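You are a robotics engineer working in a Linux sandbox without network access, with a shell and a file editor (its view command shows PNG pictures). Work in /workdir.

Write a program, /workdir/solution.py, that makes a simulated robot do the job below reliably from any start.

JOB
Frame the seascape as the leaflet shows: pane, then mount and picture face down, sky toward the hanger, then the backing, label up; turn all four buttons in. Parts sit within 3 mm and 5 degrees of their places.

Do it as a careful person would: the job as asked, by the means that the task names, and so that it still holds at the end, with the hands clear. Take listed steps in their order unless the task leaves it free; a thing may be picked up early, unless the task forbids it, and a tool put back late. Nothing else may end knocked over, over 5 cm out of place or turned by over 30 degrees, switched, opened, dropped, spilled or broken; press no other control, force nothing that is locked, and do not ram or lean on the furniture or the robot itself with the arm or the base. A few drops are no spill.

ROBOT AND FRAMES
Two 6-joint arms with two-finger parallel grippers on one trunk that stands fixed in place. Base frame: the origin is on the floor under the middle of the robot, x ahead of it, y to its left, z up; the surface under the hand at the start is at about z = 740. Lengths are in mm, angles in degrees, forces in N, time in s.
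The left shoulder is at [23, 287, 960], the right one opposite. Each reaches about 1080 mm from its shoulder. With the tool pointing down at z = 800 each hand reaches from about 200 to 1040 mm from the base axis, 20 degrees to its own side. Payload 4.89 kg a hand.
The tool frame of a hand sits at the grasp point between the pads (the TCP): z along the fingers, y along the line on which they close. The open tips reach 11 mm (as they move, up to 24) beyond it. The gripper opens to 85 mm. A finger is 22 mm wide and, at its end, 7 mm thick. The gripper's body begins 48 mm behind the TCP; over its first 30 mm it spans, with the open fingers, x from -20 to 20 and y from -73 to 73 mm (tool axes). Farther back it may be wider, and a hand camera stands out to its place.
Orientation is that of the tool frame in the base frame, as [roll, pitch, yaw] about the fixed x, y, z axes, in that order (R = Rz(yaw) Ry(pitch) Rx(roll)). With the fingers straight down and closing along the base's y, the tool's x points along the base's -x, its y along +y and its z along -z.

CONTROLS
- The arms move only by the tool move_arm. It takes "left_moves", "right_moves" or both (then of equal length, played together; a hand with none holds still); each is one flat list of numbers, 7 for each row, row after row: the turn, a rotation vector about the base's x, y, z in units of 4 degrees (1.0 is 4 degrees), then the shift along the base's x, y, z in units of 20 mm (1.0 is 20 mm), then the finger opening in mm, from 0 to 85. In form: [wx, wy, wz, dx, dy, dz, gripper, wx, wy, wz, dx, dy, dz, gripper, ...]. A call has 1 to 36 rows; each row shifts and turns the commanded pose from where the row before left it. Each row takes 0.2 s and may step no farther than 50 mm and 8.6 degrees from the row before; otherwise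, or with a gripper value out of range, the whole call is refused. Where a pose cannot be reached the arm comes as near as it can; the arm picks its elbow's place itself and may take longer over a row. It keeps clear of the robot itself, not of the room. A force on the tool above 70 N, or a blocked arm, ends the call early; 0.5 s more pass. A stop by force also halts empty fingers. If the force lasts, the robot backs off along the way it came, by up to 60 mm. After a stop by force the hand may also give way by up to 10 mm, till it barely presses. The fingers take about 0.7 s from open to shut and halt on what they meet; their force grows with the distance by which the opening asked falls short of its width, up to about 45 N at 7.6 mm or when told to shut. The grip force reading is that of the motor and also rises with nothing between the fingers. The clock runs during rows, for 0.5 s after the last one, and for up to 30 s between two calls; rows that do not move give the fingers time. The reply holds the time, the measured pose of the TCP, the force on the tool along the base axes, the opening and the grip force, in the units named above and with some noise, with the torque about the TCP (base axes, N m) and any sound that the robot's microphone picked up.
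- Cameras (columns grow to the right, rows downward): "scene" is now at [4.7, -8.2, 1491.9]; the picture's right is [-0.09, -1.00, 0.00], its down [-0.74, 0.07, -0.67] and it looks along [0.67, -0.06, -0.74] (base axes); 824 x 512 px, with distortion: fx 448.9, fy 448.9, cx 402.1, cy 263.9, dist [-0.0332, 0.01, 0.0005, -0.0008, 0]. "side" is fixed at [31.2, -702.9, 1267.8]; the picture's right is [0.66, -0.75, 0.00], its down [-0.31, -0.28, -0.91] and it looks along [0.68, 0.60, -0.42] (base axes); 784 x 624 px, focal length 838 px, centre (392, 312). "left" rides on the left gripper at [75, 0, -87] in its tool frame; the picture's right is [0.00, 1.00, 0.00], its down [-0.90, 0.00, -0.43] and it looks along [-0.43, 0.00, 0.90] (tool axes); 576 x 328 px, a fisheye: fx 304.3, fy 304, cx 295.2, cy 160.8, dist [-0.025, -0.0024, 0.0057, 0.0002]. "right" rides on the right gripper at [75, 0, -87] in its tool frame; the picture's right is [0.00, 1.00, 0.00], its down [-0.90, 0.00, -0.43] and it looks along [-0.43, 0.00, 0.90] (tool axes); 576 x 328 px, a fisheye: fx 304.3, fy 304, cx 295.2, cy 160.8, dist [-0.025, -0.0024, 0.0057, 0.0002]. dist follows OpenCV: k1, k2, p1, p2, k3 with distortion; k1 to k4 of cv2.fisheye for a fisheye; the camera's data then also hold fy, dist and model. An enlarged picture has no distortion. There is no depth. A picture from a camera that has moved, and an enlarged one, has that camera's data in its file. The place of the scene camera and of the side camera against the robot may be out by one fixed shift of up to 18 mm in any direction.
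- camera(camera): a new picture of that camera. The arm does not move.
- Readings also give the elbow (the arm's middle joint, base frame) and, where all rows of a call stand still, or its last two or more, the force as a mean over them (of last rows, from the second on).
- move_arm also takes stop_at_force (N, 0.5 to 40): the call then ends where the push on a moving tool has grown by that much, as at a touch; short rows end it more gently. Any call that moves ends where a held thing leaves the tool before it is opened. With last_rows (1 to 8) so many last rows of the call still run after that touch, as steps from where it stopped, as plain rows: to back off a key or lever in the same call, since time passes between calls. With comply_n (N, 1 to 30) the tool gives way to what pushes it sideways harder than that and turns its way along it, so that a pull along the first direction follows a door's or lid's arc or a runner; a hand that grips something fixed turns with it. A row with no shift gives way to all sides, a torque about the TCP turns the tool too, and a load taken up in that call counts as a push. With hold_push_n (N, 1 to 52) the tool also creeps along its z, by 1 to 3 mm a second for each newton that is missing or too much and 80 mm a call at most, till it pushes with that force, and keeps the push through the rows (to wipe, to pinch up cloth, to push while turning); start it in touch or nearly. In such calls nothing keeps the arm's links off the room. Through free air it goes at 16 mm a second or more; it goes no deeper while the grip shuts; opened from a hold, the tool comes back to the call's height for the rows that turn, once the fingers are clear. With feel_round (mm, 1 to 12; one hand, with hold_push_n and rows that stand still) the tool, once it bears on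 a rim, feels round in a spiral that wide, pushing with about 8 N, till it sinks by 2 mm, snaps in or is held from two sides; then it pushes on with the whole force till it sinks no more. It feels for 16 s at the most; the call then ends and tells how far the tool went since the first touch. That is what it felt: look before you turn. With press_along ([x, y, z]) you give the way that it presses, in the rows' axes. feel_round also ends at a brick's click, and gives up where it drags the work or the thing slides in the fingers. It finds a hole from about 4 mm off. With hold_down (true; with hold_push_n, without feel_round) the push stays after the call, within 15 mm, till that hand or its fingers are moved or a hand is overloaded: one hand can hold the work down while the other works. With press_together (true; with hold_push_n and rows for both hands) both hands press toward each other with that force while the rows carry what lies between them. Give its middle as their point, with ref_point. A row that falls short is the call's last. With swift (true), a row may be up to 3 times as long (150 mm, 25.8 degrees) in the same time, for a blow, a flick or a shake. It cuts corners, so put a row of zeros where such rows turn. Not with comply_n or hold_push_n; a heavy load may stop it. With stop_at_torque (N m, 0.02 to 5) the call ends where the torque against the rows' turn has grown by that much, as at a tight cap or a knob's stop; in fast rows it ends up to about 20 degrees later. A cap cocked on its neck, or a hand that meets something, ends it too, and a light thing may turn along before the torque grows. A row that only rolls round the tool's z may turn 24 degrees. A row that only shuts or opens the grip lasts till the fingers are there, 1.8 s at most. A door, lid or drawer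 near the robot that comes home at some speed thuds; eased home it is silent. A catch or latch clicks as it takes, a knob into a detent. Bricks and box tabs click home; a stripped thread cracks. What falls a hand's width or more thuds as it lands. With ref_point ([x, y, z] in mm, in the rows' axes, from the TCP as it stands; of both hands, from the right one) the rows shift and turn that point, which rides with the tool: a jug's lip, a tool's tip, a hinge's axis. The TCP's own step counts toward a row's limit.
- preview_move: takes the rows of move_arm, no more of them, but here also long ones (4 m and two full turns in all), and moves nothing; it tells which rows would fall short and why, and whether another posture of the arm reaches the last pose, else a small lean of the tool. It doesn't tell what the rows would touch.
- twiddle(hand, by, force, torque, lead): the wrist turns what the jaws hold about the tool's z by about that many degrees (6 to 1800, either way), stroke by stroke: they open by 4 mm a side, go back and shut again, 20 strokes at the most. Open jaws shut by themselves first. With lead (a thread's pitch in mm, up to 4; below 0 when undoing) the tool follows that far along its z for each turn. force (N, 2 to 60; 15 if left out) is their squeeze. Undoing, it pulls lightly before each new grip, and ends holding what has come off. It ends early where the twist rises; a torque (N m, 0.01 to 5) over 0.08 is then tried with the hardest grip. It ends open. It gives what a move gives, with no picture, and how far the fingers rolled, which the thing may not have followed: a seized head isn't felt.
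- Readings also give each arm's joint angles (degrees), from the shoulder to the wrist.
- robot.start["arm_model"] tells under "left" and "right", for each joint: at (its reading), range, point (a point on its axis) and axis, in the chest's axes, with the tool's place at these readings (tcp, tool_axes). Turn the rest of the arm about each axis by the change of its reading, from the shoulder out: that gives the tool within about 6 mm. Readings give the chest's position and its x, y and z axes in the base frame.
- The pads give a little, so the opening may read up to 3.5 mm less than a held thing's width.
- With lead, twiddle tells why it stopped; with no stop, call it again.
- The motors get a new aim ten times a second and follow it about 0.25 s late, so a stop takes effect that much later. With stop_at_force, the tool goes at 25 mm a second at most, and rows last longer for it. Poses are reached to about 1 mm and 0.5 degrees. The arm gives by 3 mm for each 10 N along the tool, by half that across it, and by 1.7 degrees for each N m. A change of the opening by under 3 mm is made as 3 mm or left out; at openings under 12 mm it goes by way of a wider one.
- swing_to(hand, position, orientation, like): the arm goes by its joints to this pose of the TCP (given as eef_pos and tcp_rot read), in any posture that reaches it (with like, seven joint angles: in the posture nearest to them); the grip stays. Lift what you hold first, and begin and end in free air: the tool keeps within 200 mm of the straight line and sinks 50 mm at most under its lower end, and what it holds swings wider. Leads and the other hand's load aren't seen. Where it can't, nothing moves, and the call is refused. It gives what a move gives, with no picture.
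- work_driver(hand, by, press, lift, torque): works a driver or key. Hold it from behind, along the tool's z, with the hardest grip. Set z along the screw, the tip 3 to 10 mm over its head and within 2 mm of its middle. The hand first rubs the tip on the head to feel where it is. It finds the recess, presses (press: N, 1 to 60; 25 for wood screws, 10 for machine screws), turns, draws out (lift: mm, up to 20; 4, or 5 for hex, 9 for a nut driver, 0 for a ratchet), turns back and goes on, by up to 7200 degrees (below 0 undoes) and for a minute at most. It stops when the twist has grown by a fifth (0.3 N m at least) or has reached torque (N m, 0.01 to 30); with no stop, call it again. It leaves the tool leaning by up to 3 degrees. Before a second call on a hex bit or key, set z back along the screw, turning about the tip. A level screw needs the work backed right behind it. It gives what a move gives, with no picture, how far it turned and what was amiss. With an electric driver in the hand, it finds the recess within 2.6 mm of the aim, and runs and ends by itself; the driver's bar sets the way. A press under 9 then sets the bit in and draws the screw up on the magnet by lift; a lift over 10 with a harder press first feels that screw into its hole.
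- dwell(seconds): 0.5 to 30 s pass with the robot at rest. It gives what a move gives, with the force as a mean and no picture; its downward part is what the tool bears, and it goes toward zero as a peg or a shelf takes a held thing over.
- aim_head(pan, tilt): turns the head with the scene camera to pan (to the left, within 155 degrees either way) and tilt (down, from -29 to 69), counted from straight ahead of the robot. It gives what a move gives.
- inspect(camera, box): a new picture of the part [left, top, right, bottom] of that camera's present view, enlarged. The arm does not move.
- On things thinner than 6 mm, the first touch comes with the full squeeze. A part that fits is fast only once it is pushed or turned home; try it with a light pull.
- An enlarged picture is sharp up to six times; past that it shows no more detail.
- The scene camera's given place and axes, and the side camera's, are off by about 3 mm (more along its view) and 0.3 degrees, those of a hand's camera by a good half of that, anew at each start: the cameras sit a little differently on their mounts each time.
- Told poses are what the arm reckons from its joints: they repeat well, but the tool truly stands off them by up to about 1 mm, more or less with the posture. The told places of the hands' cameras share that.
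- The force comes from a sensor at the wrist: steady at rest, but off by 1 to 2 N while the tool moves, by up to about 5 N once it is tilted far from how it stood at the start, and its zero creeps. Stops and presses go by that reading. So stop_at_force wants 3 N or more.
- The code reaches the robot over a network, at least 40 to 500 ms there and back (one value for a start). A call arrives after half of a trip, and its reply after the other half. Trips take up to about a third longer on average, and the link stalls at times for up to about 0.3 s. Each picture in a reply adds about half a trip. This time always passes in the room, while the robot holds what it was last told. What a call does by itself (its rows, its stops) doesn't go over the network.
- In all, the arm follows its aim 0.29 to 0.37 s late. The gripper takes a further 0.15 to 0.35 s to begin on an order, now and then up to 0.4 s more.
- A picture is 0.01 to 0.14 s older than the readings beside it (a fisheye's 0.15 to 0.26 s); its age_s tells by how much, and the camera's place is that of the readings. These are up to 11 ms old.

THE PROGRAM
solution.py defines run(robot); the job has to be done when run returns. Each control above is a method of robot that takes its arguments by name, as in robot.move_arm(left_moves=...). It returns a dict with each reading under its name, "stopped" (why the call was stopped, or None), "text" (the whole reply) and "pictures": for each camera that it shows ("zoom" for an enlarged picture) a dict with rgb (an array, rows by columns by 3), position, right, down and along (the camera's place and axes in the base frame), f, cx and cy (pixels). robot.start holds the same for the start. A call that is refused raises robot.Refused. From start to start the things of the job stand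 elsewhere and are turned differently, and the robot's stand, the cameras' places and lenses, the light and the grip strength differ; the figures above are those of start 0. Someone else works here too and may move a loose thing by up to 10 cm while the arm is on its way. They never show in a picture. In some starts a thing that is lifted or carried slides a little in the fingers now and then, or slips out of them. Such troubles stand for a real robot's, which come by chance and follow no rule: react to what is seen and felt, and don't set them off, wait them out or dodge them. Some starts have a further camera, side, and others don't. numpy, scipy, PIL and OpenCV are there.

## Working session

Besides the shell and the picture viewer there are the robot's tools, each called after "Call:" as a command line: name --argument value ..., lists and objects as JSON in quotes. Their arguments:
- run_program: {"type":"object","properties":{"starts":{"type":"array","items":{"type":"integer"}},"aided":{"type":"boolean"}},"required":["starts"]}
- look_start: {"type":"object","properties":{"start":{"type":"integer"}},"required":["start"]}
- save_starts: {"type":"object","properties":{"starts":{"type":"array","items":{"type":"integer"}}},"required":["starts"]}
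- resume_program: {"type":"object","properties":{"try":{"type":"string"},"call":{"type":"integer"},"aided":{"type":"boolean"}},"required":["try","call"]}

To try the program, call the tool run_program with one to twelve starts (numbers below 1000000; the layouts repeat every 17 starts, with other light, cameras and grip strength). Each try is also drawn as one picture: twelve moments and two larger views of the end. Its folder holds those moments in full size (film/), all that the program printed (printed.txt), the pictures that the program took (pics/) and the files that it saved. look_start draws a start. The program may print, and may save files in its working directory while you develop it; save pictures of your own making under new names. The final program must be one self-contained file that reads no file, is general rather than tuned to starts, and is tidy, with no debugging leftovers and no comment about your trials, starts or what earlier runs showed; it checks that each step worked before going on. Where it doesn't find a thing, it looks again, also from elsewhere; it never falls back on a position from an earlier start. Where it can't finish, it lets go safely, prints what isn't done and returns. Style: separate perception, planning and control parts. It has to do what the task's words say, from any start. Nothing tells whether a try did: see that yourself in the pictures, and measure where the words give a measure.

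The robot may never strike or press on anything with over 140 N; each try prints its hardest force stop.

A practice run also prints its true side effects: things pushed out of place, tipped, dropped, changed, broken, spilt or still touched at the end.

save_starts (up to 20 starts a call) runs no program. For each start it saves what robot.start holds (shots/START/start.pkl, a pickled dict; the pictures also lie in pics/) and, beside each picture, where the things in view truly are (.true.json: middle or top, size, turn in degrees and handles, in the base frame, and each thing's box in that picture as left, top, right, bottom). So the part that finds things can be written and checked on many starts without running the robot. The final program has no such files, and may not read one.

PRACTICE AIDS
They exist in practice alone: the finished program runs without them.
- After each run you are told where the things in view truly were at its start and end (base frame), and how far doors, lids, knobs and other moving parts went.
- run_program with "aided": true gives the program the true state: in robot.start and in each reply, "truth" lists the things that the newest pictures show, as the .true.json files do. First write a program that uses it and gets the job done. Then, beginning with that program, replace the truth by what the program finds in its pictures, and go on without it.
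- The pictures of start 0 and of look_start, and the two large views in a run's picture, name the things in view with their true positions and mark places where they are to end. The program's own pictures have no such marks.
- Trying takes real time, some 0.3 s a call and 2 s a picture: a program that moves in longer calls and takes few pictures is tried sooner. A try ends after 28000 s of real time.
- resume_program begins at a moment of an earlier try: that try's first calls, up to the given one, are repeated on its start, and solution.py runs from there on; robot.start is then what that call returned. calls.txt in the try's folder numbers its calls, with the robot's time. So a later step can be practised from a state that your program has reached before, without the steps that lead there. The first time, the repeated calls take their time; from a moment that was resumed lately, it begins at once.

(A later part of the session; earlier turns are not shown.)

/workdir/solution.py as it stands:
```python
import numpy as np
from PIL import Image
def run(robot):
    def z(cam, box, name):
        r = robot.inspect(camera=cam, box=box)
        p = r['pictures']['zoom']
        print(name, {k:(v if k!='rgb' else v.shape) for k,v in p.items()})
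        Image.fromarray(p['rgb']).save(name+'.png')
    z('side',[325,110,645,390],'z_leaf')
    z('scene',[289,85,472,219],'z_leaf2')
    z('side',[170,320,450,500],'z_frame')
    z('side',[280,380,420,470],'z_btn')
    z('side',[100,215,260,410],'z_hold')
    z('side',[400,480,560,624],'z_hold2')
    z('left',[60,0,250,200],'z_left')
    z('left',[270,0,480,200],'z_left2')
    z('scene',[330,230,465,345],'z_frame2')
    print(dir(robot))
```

View /workdir/runs/002_start0/z_leaf2.png

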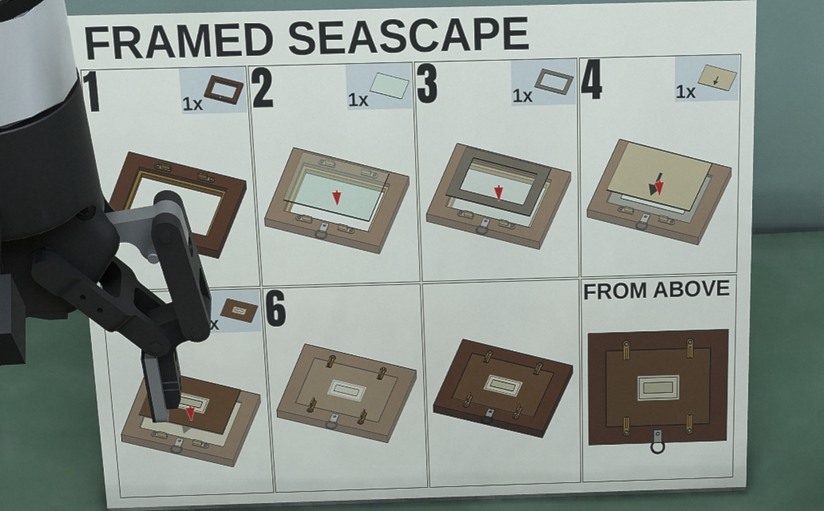

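View /workdir/runs/002_start0/z_frame.png

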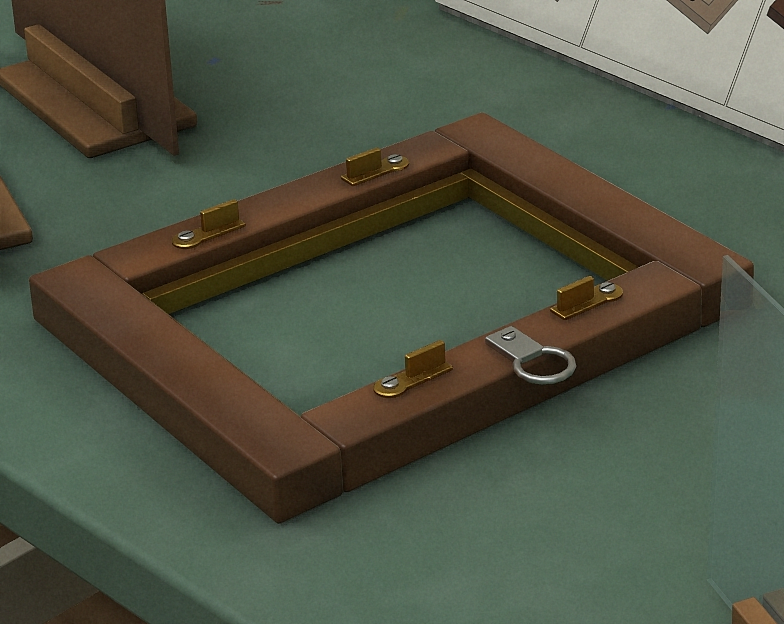

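View /workdir/runs/002_start0/z_btn.png

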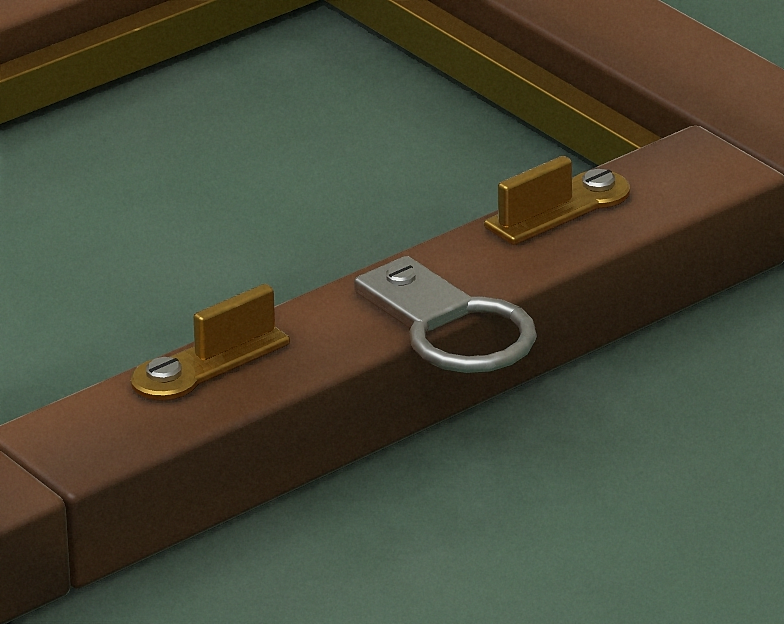

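View /workdir/runs/002_start0/z_hold.png

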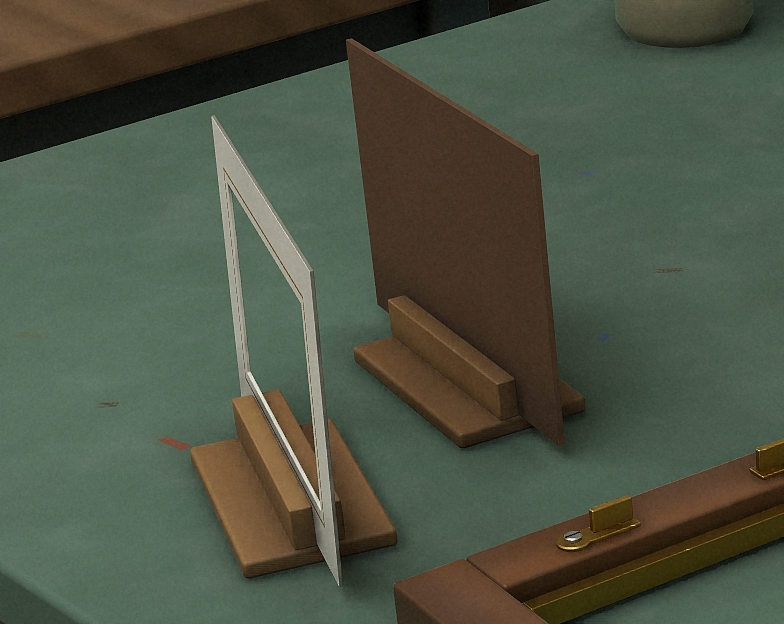

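View /workdir/runs/002_start0/z_left.png

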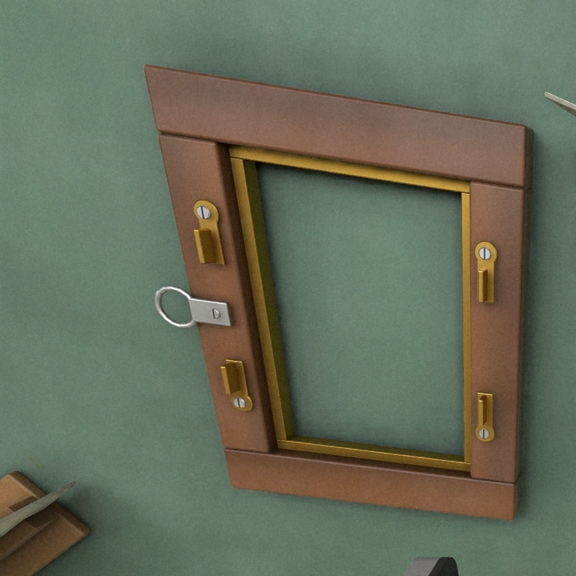

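View /workdir/runs/002_start0/z_frame2.png

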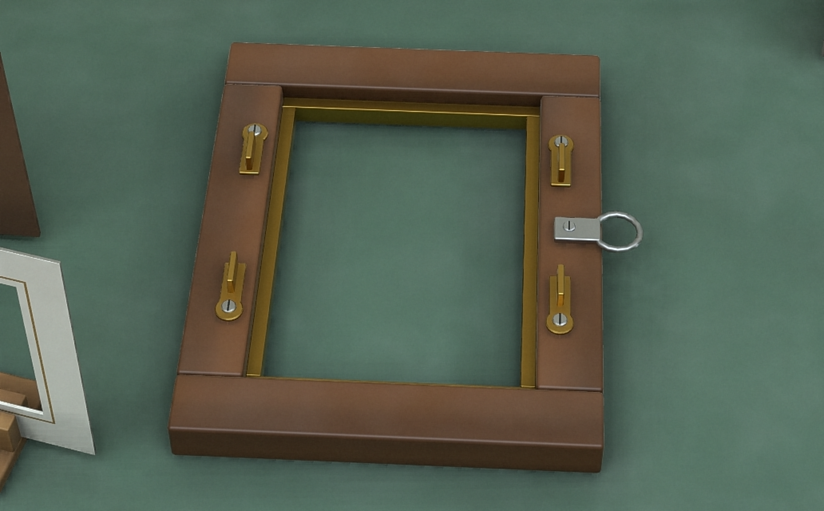

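View /workdir/runs/002_start0/film.png

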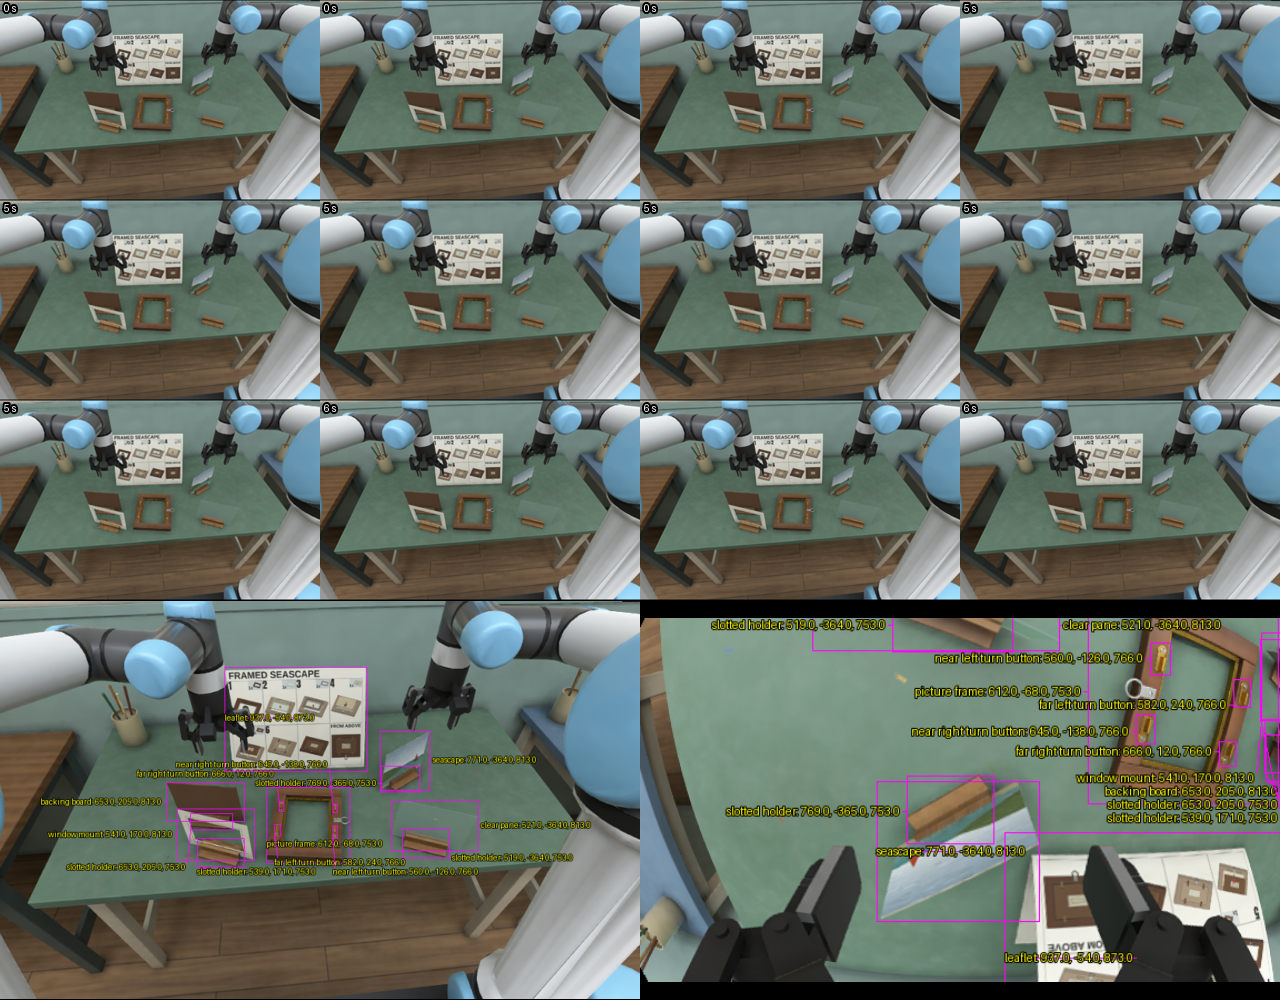

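```bash
cd /workdir; cat > base.py <<'EOF'
import numpy as np
from scipy.spatial.transform import Rotation as Rot
from PIL import Image
def Rz(a): return Rot.from_euler('z',a,degrees=True).as_matrix()
def Rax(ax,a): 
    ax=np.array(ax,float); return Rot.from_rotvec(ax/np.linalg.norm(ax)*np.radians(a)).as_matrix()
DOWN=np.diag([-1.,1,-1])
class B:
    def __init__(s,robot):
        s.r=robot; s.last=robot.start; s.g={h:s.last[h+'_finger_gap'] for h in('left','right')}
        s.g={h:min(85,max(0,v)) for h,v in s.g.items()}
    def pose(s,h):
        return np.array(s.last[h+'_eef_pos'],float),Rot.from_euler('xyz',s.last[h+'_tcp_rot'],degrees=True).as_matrix()
    def rows(s,h,path,step=40,turn=8):
        p,R=s.pose(h); out=[]
        for q,Q,g in path:
            w=Rot.from_matrix(Q@R.T).as_rotvec(degrees=True); d=np.array(q)-p
            n=int(max(1,np.ceil(np.linalg.norm(d)/step),np.ceil(np.linalg.norm(w)/turn)))
            out+=[[*(w/n/4),*(d/n/20),g]]*n
            p,R=np.array(q,float),Q
        return out
    def path(s,h,path,step=40,turn=8,**k):
        rows=s.rows(h,path,step,turn)
        for i in range(0,len(rows),36):
            s.last=s.r.move_arm(**{h+'_moves':[float(v) for r in rows[i:i+36] for v in r]},**k)
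            if s.last['stopped']: print('STOP',s.last['stopped']); break
        s.g[h]=path[-1][2]
        return s.last
    def go(s,h,p=None,R=None,g=None,**k):
        p0,R0=s.pose(h)
        return s.path(h,[(p0 if p is None else p,R0 if R is None else R,s.g[h] if g is None else g)],**k)
    def grip(s,h,g,n=1):
        s.g[h]=g
        s.last=s.r.move_arm(**{h+'_moves':[0,0,0,0,0,0,g]*n}); return s.last
    def show(s,h,tag=''):
        l=s.last
        print(tag,l['time'],l[h+'_eef_pos'],l[h+'_tcp_rot'],'F',l[h+'_force'],'M',l[h+'_moment'],'gap',l[h+'_finger_gap'],l[h+'_finger_force'])
    def zoom(s,cam,box,name=None):
        r=s.r.inspect(camera=cam,box=[float(v) for v in box]); p=r['pictures']['zoom']
        if name: Image.fromarray(p['rgb']).save(name+'.png')
        return p
def truth(r,name):
    t=r['truth']
    t=t['things'] if isinstance(t,dict) and 'things' in t else t
    return [x for x in t if x['name']==name]
EOF
cat > exp.py <<'EOF'
def run(robot):
    b=B(robot)
    print(type(robot.start['truth']), str(robot.start['truth'])[:300])
    c=np.array([613.5,-57.2,762]); yaw=-8
    b.go('left',[450,400,1050])
    print(b.last['text']); print(list(b.last['pictures']), [k for k in b.last])
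    # look from above, camera vertical
    for i,(a,hh) in enumerate([(0,300),(90,220)]):
        R=Rz(yaw+a)@Rax([0,1,0],25.57)@DOWN
        cam=c+[0,0,hh]
        b.go('right',cam-R@np.array([75,0,-87.]),R); b.show('right')
        b.zoom('right',[135,0,455,320],'top%d'%i)
    Rf=Rz(yaw)
    g=c+Rf@[-106,0,0]
    R=Rz(yaw+90)@DOWN
    b.go('right',g+[0,0,60],R,50); b.show('right')
    b.go('right',g+[0,0,8],R,50,stop_at_force=5); b.show('right')
    b.grip('right',0); b.show('right','grip')
    p,R=b.pose('right')
    b.go('right',p+[-60,-20,0],step=5); b.show('right','drag')
    p,R=b.pose('right')
    c2=c+[-60,-20,0]
    b.path('right',[(c2+Rz(-a)@(p-c2),Rz(-a)@R,0) for a in range(3,46,3)]); b.show('right','rot')
    b.grip('right',50)
    p,R=b.pose('right')
    b.go('right',p+[0,0,150])
    print(b.last['text'])
EOF
cat base.py exp.py > solution.py
```

```text
(no output)
```

Call:
run_program --starts '[0]' --aided true

```text
start 0: the program ran to its end; ended at 27 s after 12 calls; force stops 0; side effects: none; picture: runs/003_start0/film.png
truly, at the start (base frame, mm): picture frame middle [612.0, -68.0, 753.0], turned -8.0 degrees; clear pane middle [521.0, -364.0, 813.0], turned -113.0 degrees; window mount middle [541.0, 170.0, 813.0], turned -111.0 degrees; seascape middle [771.0, -364.0, 813.0], turned -58.0 degrees; backing board middle [653.0, 205.0, 813.0], turned -101.0 degrees; far left turn button middle [582.0, 24.0, 766.0], turned to 0.0 degrees (shut 0.0, open 90.0); far right turn button middle [666.0, 12.0, 766.0], turned to 0.0 degrees (shut 0.0, open 90.0); slotted holder middle [653.0, 205.0, 753.0], turned -101.0 degrees; slotted holder middle [539.0, 171.0, 753.0], turned -111.0 degrees; slotted holder middle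 [519.0, -364.0, 753.0], turned -113.0 degrees; slotted holder middle [769.0, -365.0, 753.0], turned -58.0 degrees; near right turn button middle [645.0, -138.0, 766.0], turned to 0.0 degrees (shut 0.0, open 90.0); near left turn button middle [560.0, -126.0, 766.0], turned to 0.0 degrees (shut 0.0, open 90.0); leaflet middle [937.0, -54.0, 873.0], turned -92.0 degrees
truly, at the end (base frame, mm): picture frame middle [545.0, -80.0, 753.0], turned -52.0 degrees; clear pane middle [521.0, -364.0, 813.0], turned -113.0 degrees; window mount middle [541.0, 170.0, 813.0], turned -111.0 degrees; seascape middle [771.0, -364.0, 813.0], turned -58.0 degrees; backing board middle [653.0, 205.0, 813.0], turned -101.0 degrees; near left turn button middle [468.0, -86.0, 766.0], turned to 0.0 degrees (shut 0.0, open 90.0); far left turn button middle [588.0, 7.0, 766.0], turned to 0.0 degrees (shut 0.0, open 90.0); near right turn button middle [519.0, -154.0, 766.0], turned to 0.0 degrees (shut 0.0, open 90.0); far right turn button middle [640.0, -61.0, 766.0], turned to 0.0 degrees (shut 0.0, open 90.0); slotted holder middle [539.0, 171.0, 753.0], turned -111.0 degrees; slotted holder middle [653.0, 205.0, 753.0], turned -101.0 degrees; slotted holder middle [519.0, -364.0, 753.0], turned -113.0 degrees
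truly, parts that move: far left turn button turns from 0 (shut) to 90 (open) degrees: 0 at the start, 0 to 0 on the way, 0 at the end; far right turn button turns from 0 (shut) to 90 (open) degrees: 0 at the start, 0 to 0 on the way, 0 at the end; near right turn button turns from 0 (shut) to 90 (open) degrees: 0 at the start, 0 to 0 on the way, 0 at the end; near left turn button turns from 0 (shut) to 90 (open) degrees: 0 at the start, 0 to 0 on the way, 0 at the end
4, 0.0, 117.5, 101.2, 89.7, -17.3]
left_elbow: [-52.2, 377.9, 1368.0]
right_eef_pos: [638.6, -344.6, 1033.9]
right_tcp_rot: [-180.0, 0.0, 180.0]
right_force: [0.4, 0.2, -0.1]
right_moment: [-0.04, 0.06, 0.01]
right_finger_gap: 85.2
right_finger_force: 0.1
right_joint angles: [-5.9, 12.1, 0.0, 92.6, 104.7, 90.0, -5.9]
right_elbow: [149.0, -421.9, 1376.1]
left joints allow a turn about the tool's z of: [150.0, -190.0]
chest position: [-0.0, -0.0, 960.0]
chest axes: [[1.0, 0.0001, 0.0001], [-0.0001, 1.0, 0.0], [-0.0001, 0.0, 1.0]]
head pan, tilt: [-5.2, 47.7]
[] ['stopped', 'text', 'time', 'left_eef_pos', 'left_tcp_rot', 'left_force', 'left_moment', 'left_finger_gap', 'left_finger_force', 'left_joint angles', 'left_elbow', 'right_eef_pos', 'right_tcp_rot', 'right_force', 'right_moment', 'right_finger_gap', 'right_finger_force', 'right_joint angles', 'right_elbow', "left joints allow a turn about the tool's z of", 'chest position', 'chest axes', 'head pan, tilt', 'truth', 'pictures']
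 5.2 [643.2, -61.2, 951.3] [179.9, -25.5, 172.1] F [-1.2, -0.1, -0.6] M [0.01, -0.12, -0.02] gap 85.2 0.0
 9.2 [618.6, -27.8, 871.2] [-179.9, -25.7, -98.0] F [0.9, 1.0, -0.2] M [-0.15, 0.1, -0.03] gap 85.2 0.1
 11.7 [508.4, -42.5, 821.9] [180.0, 0.3, -98.1] F [0.3, 0.2, 0.0] M [-0.03, 0.04, 0.0] gap 50.4 0.1
 14.7 [508.5, -42.4, 770.0] [180.0, -0.3, -98.1] F [0.2, -0.1, 0.5] M [0.0, 0.03, 0.02] gap 50.4 0.0
grip 16.4 [508.8, -42.5, 770.4] [180.0, -0.2, -98.1] F [0.3, 0.1, 0.5] M [0.07, 0.27, -0.04] gap 36.9 45.2
drag 19.9 [448.4, -62.4, 770.1] [179.8, -0.2, -98.1] F [1.1, 0.1, 0.4] M [0.07, 0.21, 0.02] gap 36.9 44.4
rot 23.8 [490.4, 8.0, 769.3] [-180.0, -0.4, -142.8] F [-0.2, -0.2, -0.2] M [-0.09, 0.07, 0.06] gap 37.2 44.8
time: 27.0
left_eef_pos: [449.8, 399.5, 1050.4]
left_tcp_rot: [180.0, 0.1, -180.0]
left_force: [0.2, 0.2, 0.1]
left_moment: [-0.04, 0.02, 0.0]
left_finger_gap: 85.2
left_finger_force: 0.1
left_joint angles: [-17.1, -16.2, 0.0, 117.3, 101.2, 90.0, -17.1]
left_elbow: [-50.8, 377.9, 1368.0]
right_eef_pos: [490.1, 7.5, 920.6]
right_tcp_rot: [180.0, -0.3, -142.8]
right_force: [-0.1, 0.0, -0.7]
right_moment: [0.01, -0.03, 0.0]
right_finger_gap: 50.4
right_finger_force: 0.1
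right_joint angles: [32.1, 20.9, 0.0, 98.7, 119.3, 90.0, -5.1]
right_elbow: [184.9, -332.8, 1357.2]
right joints allow a turn about the tool's z of: [180.0, -170.0]
chest position: [0.2, -0.0, 960.0]
chest axes: [[1.0, 0.0, -0.0001], [0.0, 1.0, 0.0], [0.0001, 0.0, 1.0]]
head pan, tilt: [-5.2, 47.7]
```

```bash
cd /workdir; ls runs/003_start0/pics; cat runs/003_start0/pics/*zoom.json; python3 -c "
from PIL import Image
a=Image.open('runs/003_start0/top0.png');b=Image.open('runs/003_start0/top1.png')
W=Image.new('RGB',(a.width+b.width,a.height));W.paste(a,(0,0));W.paste(b,(a.width,0));W.save('tmp/a.png')"
```

```text
000_left.json
000_left.png
000_right.json
000_right.png
000_scene.json
000_scene.png
000_side.json
000_side.png
004_zoom.json
004_zoom.png
006_zoom.json
006_zoom.png
{"position": [613.3, -57.7, 1062.2], "right": [0.1377, 0.9905, 0.0001], "down": [0.9905, -0.1377, 0.001], "along": [0.001, -0.0001, -1.0], "f": 433.1, "cx": 288.3, "cy": 289.7, "age_s": 0.215}{"position": [614.1, -57.2, 982.6], "right": [-0.9902, 0.1395, -0.0024], "down": [0.1396, 0.9902, -0.0037], "along": [0.0019, -0.004, -1.0], "f": 433.1, "cx": 288.3, "cy": 289.7, "age_s": 0.222}
```

View /workdir/tmp/a.png

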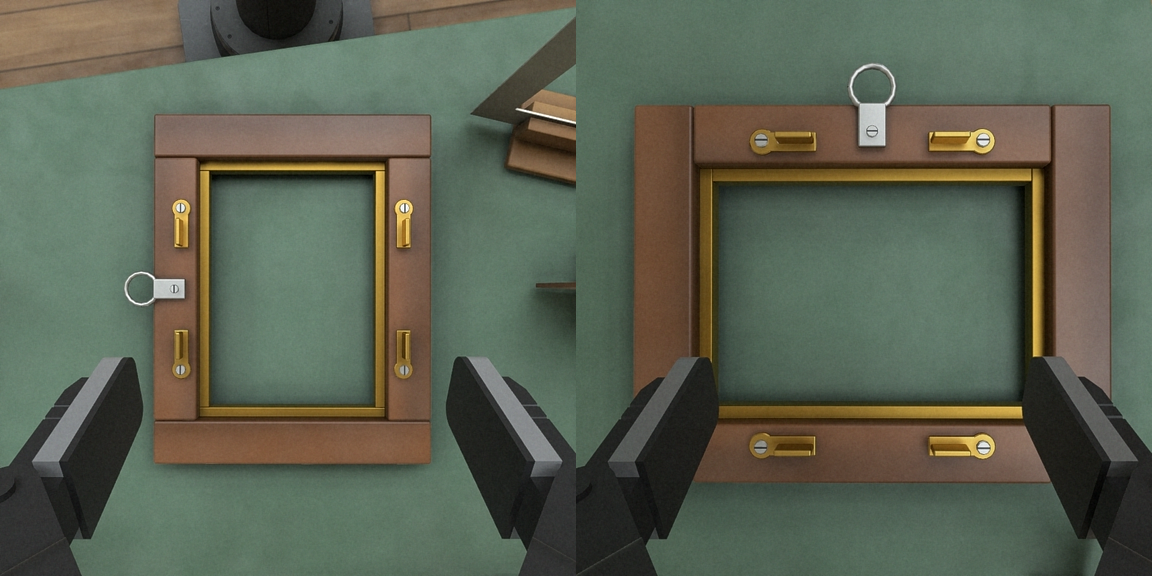

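```bash
cd /workdir; cat > tmp/m1.py <<'EOF'
import json,numpy as np,cv2
from PIL import Image
def load(p):
    c=json.load(open(p+'.json')); c={k:np.array(v) if isinstance(v,list) else v for k,v in c.items()}; c['rgb']=np.array(Image.open(p+'.png').convert('RGB')); return c
def proj(c,P):
    d=P-c['position']; z=d@c['along']
    return np.stack([c['cx']+c['f']*(d@c['right'])/z,c['cy']+c['f']*(d@c['down'])/z],-1)
c=load('runs/003_start0/pics/006_zoom')
a=np.radians(-8);R=np.array([[np.cos(a),-np.sin(a),0],[np.sin(a),np.cos(a),0],[0,0,1]])
C=np.array([613.5,-57.2,762])
xs=np.arange(-130,130,.125);ys=np.arange(-125,105,.125)
X,Y=np.meshgrid(xs,ys);P=np.stack([X,Y,0*X],-1)@R.T+C
uv=proj(c,P).astype(np.float32)
im=cv2.remap(c['rgb'],uv[...,0],uv[...,1],cv2.INTER_CUBIC)
Image.fromarray(im[:900,:1200]).save('tmp/a.png')
g=im.astype(float)
def edges(prof,co):
    d=np.linalg.norm(np.gradient(prof,axis=0),axis=1)
    return [(round(co[i],2),round(d[i],1)) for i in range(2,len(d)-2) if d[i]>1 and d[i]==d[max(0,i-4):i+5].max()]
print('x @y=0',edges(g[(ys>-20)&(ys<10)].mean(0),xs))
print('x @y=-90',edges(g[(ys>-93)&(ys<-88)].mean(0),xs))
print('y @x=-20',edges(g[:,(xs>-28)&(xs<-15)].mean(1),ys))
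print('y @x=-38',edges(g[:,(xs>-42)&(xs<-35)].mean(1),ys))
print('x @y=-78',edges(g[(ys>-78)&(ys<-77)].mean(0),xs))
print('y @x=0',edges(g[:,(xs>-5)&(xs<-3)].mean(1),ys))
EOF
python3 tmp/m1.py | sed 's/np.float64//g'
```

```text
x @y=0 [((-124.25), (15.0)), ((-123.5), (14.4)), ((-97.25), (1.2)), ((-96.0), (14.1)), ((-94.88), (7.0)), ((-92.25), (2.3)), ((-89.88), (9.9)), ((-88.88), (9.7)), ((-85.62), (5.4)), ((-84.38), (38.7)), ((-82.12), (1.4)), ((-80.38), (5.6)), ((-78.25), (3.1)), ((-76.62), (3.9)), ((-73.5), (2.0)), ((-72.38), (1.4)), ((-70.88), (1.1)), ((-69.38), (1.0)), ((-61.12), (1.1)), ((71.5), (1.0)), ((72.62), (1.4)), ((74.38), (1.5)), ((75.62), (5.4)), ((79.0), (41.8)), ((81.38), (1.2)), ((82.12), (1.3)), ((83.38), (1.8)), ((85.12), (11.9)), ((87.5), (2.5)), ((89.62), (10.5)), ((90.88), (10.5)), ((118.62), (5.0))]
x @y=-90 [((-124.25), (11.1)), ((-123.25), (13.4)), ((-116.75), (1.0)), ((-115.25), (1.2)), ((-110.0), (1.1)), ((-96.0), (14.1)), ((-93.62), (19.4)), ((-82.5), (1.0)), ((-76.0), (1.2)), ((-63.25), (1.1)), ((-36.12), (1.1)), ((-13.0), (1.0)), ((-11.88), (1.5)), ((-9.38), (45.3)), ((0.62), (1.2)), ((1.38), (1.1)), ((3.75), (32.5)), ((5.88), (7.0)), ((7.5), (1.7)), ((43.12), (1.0)), ((67.88), (1.1)), ((80.75), (1.3)), ((88.25), (12.2)), ((89.62), (18.1)), ((90.75), (10.3)), ((93.5), (1.1)), ((103.12), (1.0)), ((117.88), (4.7)), ((118.62), (5.4)), ((120.88), (1.1)), ((123.75), (1.1)), ((126.62), (1.4))]
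y @x=-20 [((-95.25), (8.4)), ((-94.5), (10.9)), ((-66.38), (7.4)), ((-65.75), (6.7)), ((-63.75), (5.1)), ((-62.5), (21.9)), ((-60.75), (2.8)), ((-58.75), (3.0)), ((-57.5), (7.3)), ((-56.5), (29.9)), ((-53.62), (3.4)), ((-52.0), (2.3)), ((-50.0), (1.1)), ((-48.12), (1.3)), ((-46.38), (1.1)), ((-42.62), (1.1)), ((49.62), (1.3)), ((51.38), (1.8)), ((54.38), (2.0)), ((55.5), (4.6)), ((58.38), (32.2)), ((64.38), (25.1)), ((65.38), (5.9)), ((66.5), (3.0)), ((68.12), (10.4)), ((69.38), (2.6)), ((96.5), (6.9)), ((97.38), (8.4))]
y @x=-38 [((-96.88), (1.0)), ((-94.5), (13.2)), ((-81.38), (40.0)), ((-79.25), (41.5)), ((-78.25), (13.1)), ((-75.12), (5.3)), ((-71.88), (30.5)), ((-69.38), (2.6)), ((-68.25), (2.8)), ((-66.38), (8.0)), ((-63.62), (6.1)), ((-62.5), (25.0)), ((-60.75), (2.2)), ((-59.25), (2.4)), ((-57.5), (8.6)), ((-56.5), (31.9)), ((-54.0), (3.2)), ((-52.0), (2.1)), ((-49.5), (1.0)), ((-47.0), (1.1)), ((-45.38), (1.1)), ((-43.0), (1.5)), ((-23.5), (1.0)), ((-21.12), (1.1)), ((20.5), (1.0)), ((21.12), (1.0)), ((28.75), (1.0)), ((31.12), (1.0)), ((33.75), (1.0)), ((34.38), (1.0)), ((40.88), (1.0)), ((43.0), (1.1)), ((49.75), (2.0)), ((51.25), (1.6)), ((51.88), (1.7)), ((54.25), (2.8)), ((55.75), (5.0)), ((58.38), (34.1)), ((64.5), (27.6)), ((66.5), (3.2)), ((68.12), (12.2)), ((69.5), (4.3)), ((71.62), (3.1)), ((72.88), (15.6)), ((73.88), (48.4)), ((77.38), (15.5)), ((81.12), (43.6)), ((82.12), (13.3)), ((83.5), (32.4)), ((96.62), (7.5)), ((97.38), (8.4))]
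x @y=-78 [((-127.75), (1.1)), ((-124.25), (13.0)), ((-123.25), (13.3)), ((-120.75), (1.3)), ((-114.88), (1.1)), ((-114.12), (1.6)), ((-110.62), (1.4)), ((-110.0), (1.1)), ((-107.5), (1.4)), ((-105.0), (1.0)), ((-103.12), (1.0)), ((-101.88), (1.4)), ((-99.88), (1.5)), ((-99.0), (1.3)), ((-96.12), (13.0)), ((-93.62), (21.3)), ((-91.25), (1.0)), ((-90.62), (1.2)), ((-86.12), (2.3)), ((-85.38), (1.4)), ((-83.0), (1.6)), ((-79.5), (1.1)), ((-77.5), (1.7)), ((-76.5), (1.4)), ((-75.38), (1.8)), ((-74.38), (1.7)), ((-71.88), (1.4)), ((-70.5), (1.0)), ((-69.75), (1.2)), ((-67.88), (1.0)), ((-65.88), (11.4)), ((-64.88), (40.5)), ((-62.75), (47.6)), ((-58.75), (1.4)), ((-58.0), (1.4)), ((-56.62), (13.9)), ((-55.62), (42.6)), ((-53.88), (2.3)), ((-51.75), (29.1)), ((-49.38), (1.5)), ((-48.38), (1.5)), ((-47.25), (1.3)), ((-46.0), (1.2)), ((-45.38), (1.2)), ((-41.75), (2.3)), ((-39.62), (1.0)), ((-38.75), (1.9)), ((-37.88), (1.3)), ((-32.62), (32.9)), ((-31.62), (33.9)), ((-29.75), (2.9)), ((-28.38), (1.6)), ((-27.25), (1.8)), ((-25.5), (1.2)), ((-23.5), (2.0)), ((-15.88), (1.1)), ((-13.38), (1.7)), ((-11.75), (3.8)), ((-9.38), (43.1)), ((-5.25), (1.9)), ((-3.12), (1.1)), ((-1.75), (1.8)), ((-0.25), (1.6)), ((3.75), (31.2)), ((5.75), (7.4)), ((7.25), (2.4)), ((12.5), (1.1)), ((18.62), (1.1)), ((19.88), (1.1)), ((22.25), (1.7)), ((23.0), (1.2)), ((24.25), (2.5)), ((26.12), (26.4)), ((27.0), (40.8)), ((28.0), (8.7)), ((30.0), (1.2)), ((30.62), (1.4)), ((36.12), (1.3)), ((37.75), (1.6)), ((38.5), (1.5)), ((40.25), (1.8)), ((41.0), (1.3)), ((46.25), (16.5)), ((48.25), (1.1)), ((49.88), (16.2)), ((50.62), (23.5)), ((53.12), (2.8)), ((55.0), (1.1)), ((56.62), (7.7)), ((57.5), (18.2)), ((59.62), (17.4)), ((64.75), (2.0)), ((66.88), (1.8)), ((67.88), (1.2)), ((69.5), (1.0)), ((70.12), (1.1)),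 ((71.5), (1.7)), ((72.88), (1.5)), ((73.88), (1.5)), ((74.62), (2.0)), ((75.62), (2.6)), ((76.62), (2.6)), ((80.62), (1.5)), ((82.25), (1.5)), ((85.75), (1.5)), ((88.12), (9.6)), ((89.75), (18.8)), ((90.75), (11.6)), ((94.88), (1.4)), ((95.62), (1.4)), ((97.25), (1.5)), ((99.25), (1.6)), ((102.12), (1.2)), ((103.62), (1.9)), ((105.0), (1.6)), ((105.75), (1.3)), ((107.0), (1.5)), ((109.12), (1.5)), ((110.75), (1.9)), ((112.75), (1.2)), ((114.88), (2.6)), ((116.38), (1.7)), ((118.62), (4.5)), ((121.25), (2.7)), ((122.5), (1.4)), ((123.12), (1.4)), ((124.62), (1.6)), ((125.5), (1.4))]
y @x=0 [((-122.88), (1.4)), ((-121.75), (1.4)), ((-120.88), (1.2)), ((-119.88), (1.0)), ((-119.12), (1.1)), ((-116.25), (28.5)), ((-114.38), (19.8)), ((-113.12), (16.5)), ((-104.62), (1.1)), ((-102.0), (1.9)), ((-100.38), (1.8)), ((-97.75), (1.4)), ((-96.0), (36.4)), ((-94.12), (1.1)), ((-88.38), (1.0)), ((-84.75), (12.4)), ((-83.88), (11.0)), ((-82.5), (64.2)), ((-81.62), (46.5)), ((-80.0), (11.5)), ((-78.75), (15.1)), ((-76.25), (1.2)), ((-74.5), (35.7)), ((-73.12), (7.9)), ((-71.0), (3.5)), ((-69.75), (1.2)), ((-68.12), (1.1)), ((-66.75), (6.0)), ((-65.75), (6.7)), ((-63.62), (4.3)), ((-62.62), (18.6)), ((-60.88), (3.1)), ((-58.62), (3.0)), ((-57.5), (6.7)), ((-56.5), (29.3)), ((-53.62), (2.6)), ((-52.12), (1.8)), ((-51.0), (1.9)), ((-49.5), (1.9)), ((-47.75), (1.9)), ((-46.25), (1.4)), ((-44.62), (1.7)), ((-43.12), (1.1)), ((-41.62), (1.0)), ((-36.0), (1.2)), ((-34.5), (1.1)), ((-29.5), (1.3)), ((-21.25), (1.4)), ((-20.25), (2.3)), ((-19.5), (1.4)), ((-16.5), (1.1)), ((-15.62), (1.8)), ((-13.0), (2.0)), ((-12.12), (1.4)), ((-11.12), (1.5)), ((-5.75), (1.5)), ((2.12), (1.0)), ((3.12), (1.3)), ((10.0), (1.2)), ((11.25), (1.1)), ((12.5), (1.6)), ((16.38), (1.3)), ((18.0), (1.2)), ((20.62), (1.7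)), ((22.5), (1.3)), ((24.0), (1.6)), ((26.38), (1.0)), ((35.25), (1.4)), ((36.88), (1.1)), ((39.38), (1.7)), ((44.5), (1.3)), ((47.5), (1.3)), ((49.25), (1.6)), ((51.5), (2.1)), ((53.88), (2.6)), ((55.38), (4.4)), ((58.25), (26.4)), ((60.5), (1.2)), ((64.38), (25.2)), ((65.38), (4.3)), ((66.5), (3.5)), ((68.12), (8.6)), ((69.38), (2.7)), ((74.0), (1.4)), ((74.62), (1.2)), ((77.88), (1.8)), ((80.5), (1.0)), ((81.62), (1.1)), ((84.12), (1.4)), ((85.38), (1.1)), ((86.62), (1.7)), ((89.25), (1.7)), ((93.62), (1.3)), ((94.38), (1.4)), ((96.5), (4.9)), ((97.38), (6.3)), ((102.75), (1.6))]
```

View /workdir/tmp/a.png

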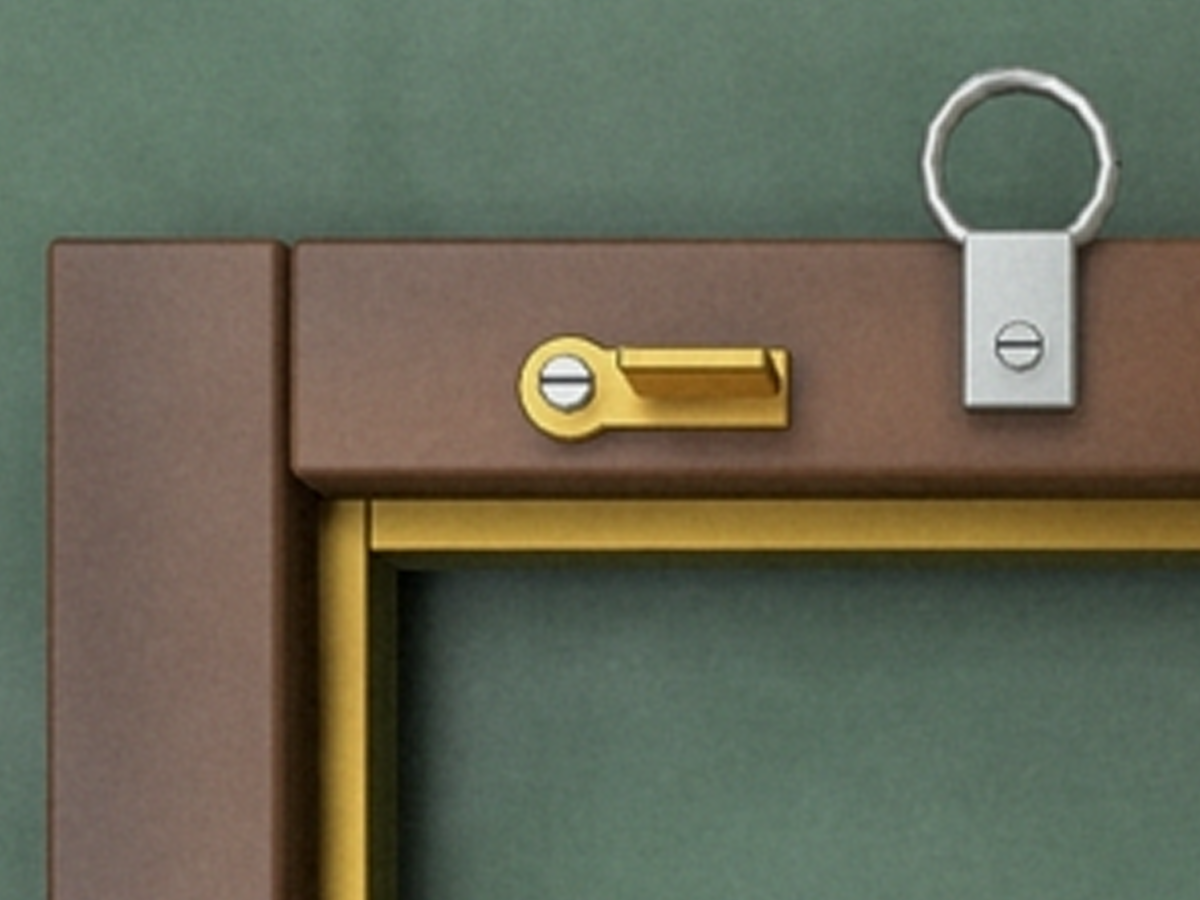

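```bash
cd /workdir; cat > exp.py <<'EOF'
UP=np.array([0,0,1.])
def ext(g): return 24-56.9+np.sqrt(57.15**2-(g/2-5)**2)
def tool(zdir,ydir):
    z=np.array(zdir,float);y=np.array(ydir,float);return np.stack([np.cross(y,z),y,z],1)
def heading(R): return np.degrees(np.arctan2(-R[1,0],-R[0,0]))
def turn_path(p0,h0,p1,h1,g):
    n=int(max(1,abs(h1-h0)//30+1))
    return [(p0+(p1-p0)*i/n,Rz(h0+(h1-h0)*i/n)@DOWN,g) for i in range(1,n+1)]
def wrap(a): return (a+180)%360-180
def frame_truth(r):
    P={n:np.array(truth(r,n+' turn button')[0]['pivot']) for n in('far left','far right','near left','near right')}
    c=sum(P.values())/4
    ex=P['far right']+P['near right']-P['far left']-P['near left']; ey=P['far right']+P['far left']-P['near right']-P['near left']
    v=ex*55+np.array([ey[1],-ey[0],0])*76
    return c,np.degrees(np.arctan2(v[1],v[0]))
def snap(b,name):
    p=b.r.camera(camera='side')['pictures']['side']
    d=b.c+[0,0,50]-p['position']; u=p['cx']+p['f']*(d@p['right'])/(d@p['along']); v=p['cy']+p['f']*(d@p['down'])/(d@p['along'])
    b.zoom('side',[u-140,v-110,u+140,v+110],name)
def place(b,h,name,t,floor,phi,pics=False):
    r=b.r.camera(camera='scene')
    s=truth(r,name)[0]; sc=np.array(s['centre'])
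    hd=min(truth(r,'slotted holder'),key=lambda x:np.linalg.norm(np.array(x['centre'])-sc))
    c,fy=b.c,b.fy
    hc=np.array(hd['centre']); sy=hd['yaw']
    al=-25 if h=='left' else 25
    k=0 if abs(wrap(fy-al))<=90 else 180
    hg=wrap(sy+k); hf=al+wrap(fy+k-al)
    p,R=b.pose(h); top=np.array([hc[0],hc[1],878.])
    b.path(h,turn_path(p,heading(R),top+[0,0,60],hg,40))
    b.go(h,top+[0,0,-10],step=15); b.grip(h,0); b.show(h,'grip')
    b.go(h,top+[0,0,20],step=5); b.go(h,top+[0,0,150],step=20); b.show(h,'lifted')
    u=Rz(fy)@[0,-1,0]; ax=Rz(fy)@[1,0,0]; wall=np.array([c[0],c[1],floor])-67*u
    T=Rax(ax,phi); Rv=Rz(hf)@DOWN; R=T@Rv
    zt=R[:,2]; n=T@u
    p,_=b.pose(h)
    b.path(h,turn_path(p,hg,wall+u*30+[0,0,1028-floor],hf,0),step=25,turn=6)
    def hold(du,dz): return wall+u*(du+t*np.cos(np.radians(phi)))+UP*dz-n*t/2-zt*120
    b.go(h,hold(8,25),R,step=20,turn=3); b.show(h,'above')
    b.go(h,hold(8,-4),R,step=2,stop_at_force=3); b.show(h,'touch'); print('   expected',hold(8,0))
    p,_=b.pose(h)
    b.go(h,p+UP*1.5-u*9,R,step=2); b.show(h,'wall')
    if pics: snap(b,name[:4]+'0')
    b.go(h,hold(0,0),R,step=2)
    b.grip(h,20); b.grip(h,85); b.show(h,'open')
    if pics: snap(b,name[:4]+'1')
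    def lad(a,d):
        a=np.radians(a); E=wall+u*(t*np.cos(a)+130*np.sin(a))+UP*130*np.cos(a)
        return E-n*42.5-zt*(ext(85)-d)
    a0=phi+19
    b.path(h,[(lad(a,np.interp(a,[a0,80],[13,7])),R,85) for a in np.arange(a0+2,80.1,2)]); b.show(h,'low')
    if pics: snap(b,name[:4]+'2')
    p,_=b.pose(h)
    b.go(h,p+u*10,step=1); b.show(h,'off'); print([l for l in b.last['text'].split('\n') if 'sound' in l or 'hear' in l])
    if pics: snap(b,name[:4]+'3')
    p,_=b.pose(h)
    b.go(h,p+UP*60); b.go(h,np.array([p[0],p[1],1030]),Rv)
    p,R=b.pose(h)
    b.path(h,turn_path(p,hf,np.array([500,400 if h=='left' else -400,1050]),0,85))
    r=b.r.camera(camera='scene'); print(name,[(x['centre'],x['yaw'],x['tilt'],x['foot_top_z']) for x in truth(r,name)],frame_truth(r))
    b.c,b.fy=frame_truth(r)
def run(robot):
    b=B(robot)
    b.go('left',[500,400,1050]); b.go('right',[500,-400,1050])
    b.c,b.fy=frame_truth(robot.camera(camera='scene'))
    place(b,'right','clear pane',2,750,25,True)
    place(b,'left','window mount',1.5,752,10)
    place(b,'right','seascape',1.5,753.5,10,True)
    place(b,'left','backing board',3,755,25)
    snap(b,'end')
EOF
cat base.py exp.py > solution.py
```

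```text
(no output)
```

Call:
run_program --starts '[0]' --aided true

```text
start 0: the program crashed; ended at 5 s after 3 calls; force stops 0; side effects: none; picture: runs/004_start0/film.png
truly, at the start (base frame, mm): picture frame middle [612.0, -68.0, 753.0], turned -8.0 degrees; clear pane middle [521.0, -364.0, 813.0], turned -113.0 degrees; window mount middle [541.0, 170.0, 813.0], turned -111.0 degrees; seascape middle [771.0, -364.0, 813.0], turned -58.0 degrees; backing board middle [653.0, 205.0, 813.0], turned -101.0 degrees; far left turn button middle [582.0, 24.0, 766.0], turned to 0.0 degrees (shut 0.0, open 90.0); far right turn button middle [666.0, 12.0, 766.0], turned to 0.0 degrees (shut 0.0, open 90.0); slotted holder middle [653.0, 205.0, 753.0], turned -101.0 degrees; slotted holder middle [539.0, 171.0, 753.0], turned -111.0 degrees; slotted holder middle [519.0, -364.0, 753.0], turned -113.0 degrees; slotted holder middle [769.0, -365.0, 753.0], turned -58.0 degrees; near right turn button middle [645.0, -138.0, 766.0], turned to 0.0 degrees (shut 0.0, open 90.0); near left turn button middle [560.0, -126.0, 766.0], turned to 0.0 degrees (shut 0.0, open 90.0); leaflet middle [937.0, -54.0, 873.0], turned -92.0 degrees
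truly, at the end (base frame, mm): picture frame middle [612.0, -68.0, 753.0], turned -8.0 degrees; clear pane middle [521.0, -364.0, 813.0], turned -113.0 degrees; window mount middle [541.0, 170.0, 813.0], turned -111.0 degrees; seascape middle [771.0, -364.0, 813.0], turned -58.0 degrees; backing board middle [653.0, 205.0, 813.0], turned -101.0 degrees; slotted holder middle [519.0, -364.0, 753.0], turned -113.0 degrees; slotted holder middle [539.0, 171.0, 753.0], turned -111.0 degrees; slotted holder middle [653.0, 205.0, 753.0], turned -101.0 degrees; near left turn button middle [560.0, -126.0, 766.0], turned to 0.0 degrees (shut 0.0, open 90.0); slotted holder middle [769.0, -365.0, 753.0], turned -58.0 degrees; near right turn button middle [645.0, -138.0, 766.0], turned to 0.0 degrees (shut 0.0, open 90.0)
truly, parts that move: far left turn button turns from 0 (shut) to 90 (open) degrees: 0 at the start, 0 to 0 on the way, 0 at the end; far right turn button turns from 0 (shut) to 90 (open) degrees: 0 at the start, 0 to 0 on the way, 0 at the end; near right turn button turns from 0 (shut) to 90 (open) degrees: 0 at the start, 0 to 0 on the way, 0 at the end; near left turn button turns from 0 (shut) to 90 (open) degrees: 0 at the start, 0 to 0 on the way, 0 at the end
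Traceback (most recent call last):
  File "solution.py", line 110, in run
    b.c,b.fy=frame_truth(robot.camera(camera='scene'))
             ~~~~~~~~~~~^^^^^^^^^^^^^^^^^^^^^^^^^^^^^^
  File "solution.py", line 56, in frame_truth
    P={n:np.array(truth(r,n+' turn button')[0]['pivot']) for n in('far left','far right','near left','near right')}
                  ~~~~~~~~~~~~~~~~~~~~~~~~~^^^
IndexError: list index out of range
```

```bash
cd /workdir; python3 - <<'EOF'
s=open('exp.py').read()
a=s.index('def frame_truth'); e=s.index('def snap')
s=s[:a]+'''def frame_truth(r):
    L=[(0,-10.6)];W=[truth(r,'picture frame')[0]['centre'][:2]]; fy=truth(r,'picture frame')[0]['yaw']
    for n,l in(('far left',(-55,76)),('far right',(55,76)),('near left',(-55,-76)),('near right',(55,-76))):
        for x in truth(r,n+' turn button'): L.append(l);W.append(x['pivot'][:2])
    L=np.array(L)@[1,1j];W=np.array(W)@[1,1j]
    q=((W-W.mean())*np.conj(L-L.mean())).sum()+5000*np.exp(1j*np.radians(fy)); q/=abs(q)
    c=W.mean()-q*L.mean()
    return np.array([c.real,c.imag,762]).round(1),round(np.degrees(np.angle(q)),2)
'''+s[e:]
s=s.replace("b.go('left',[500,400,1050]); b.go('right',[500,-400,1050])","b.go('left',[450,500,1050]); b.go('right',[450,-550,1050])").replace("[500,400 if h=='left' else -400,1050]","[450,500 if h=='left' else -550,1050]")
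s=s.replace("    r=b.r.camera(camera='scene')\n    s=truth","    r=b.r.start\n    s=truth")
open('exp.py','w').write(s)
EOF
cat base.py exp.py > solution.py
```

```text
(no output)
```

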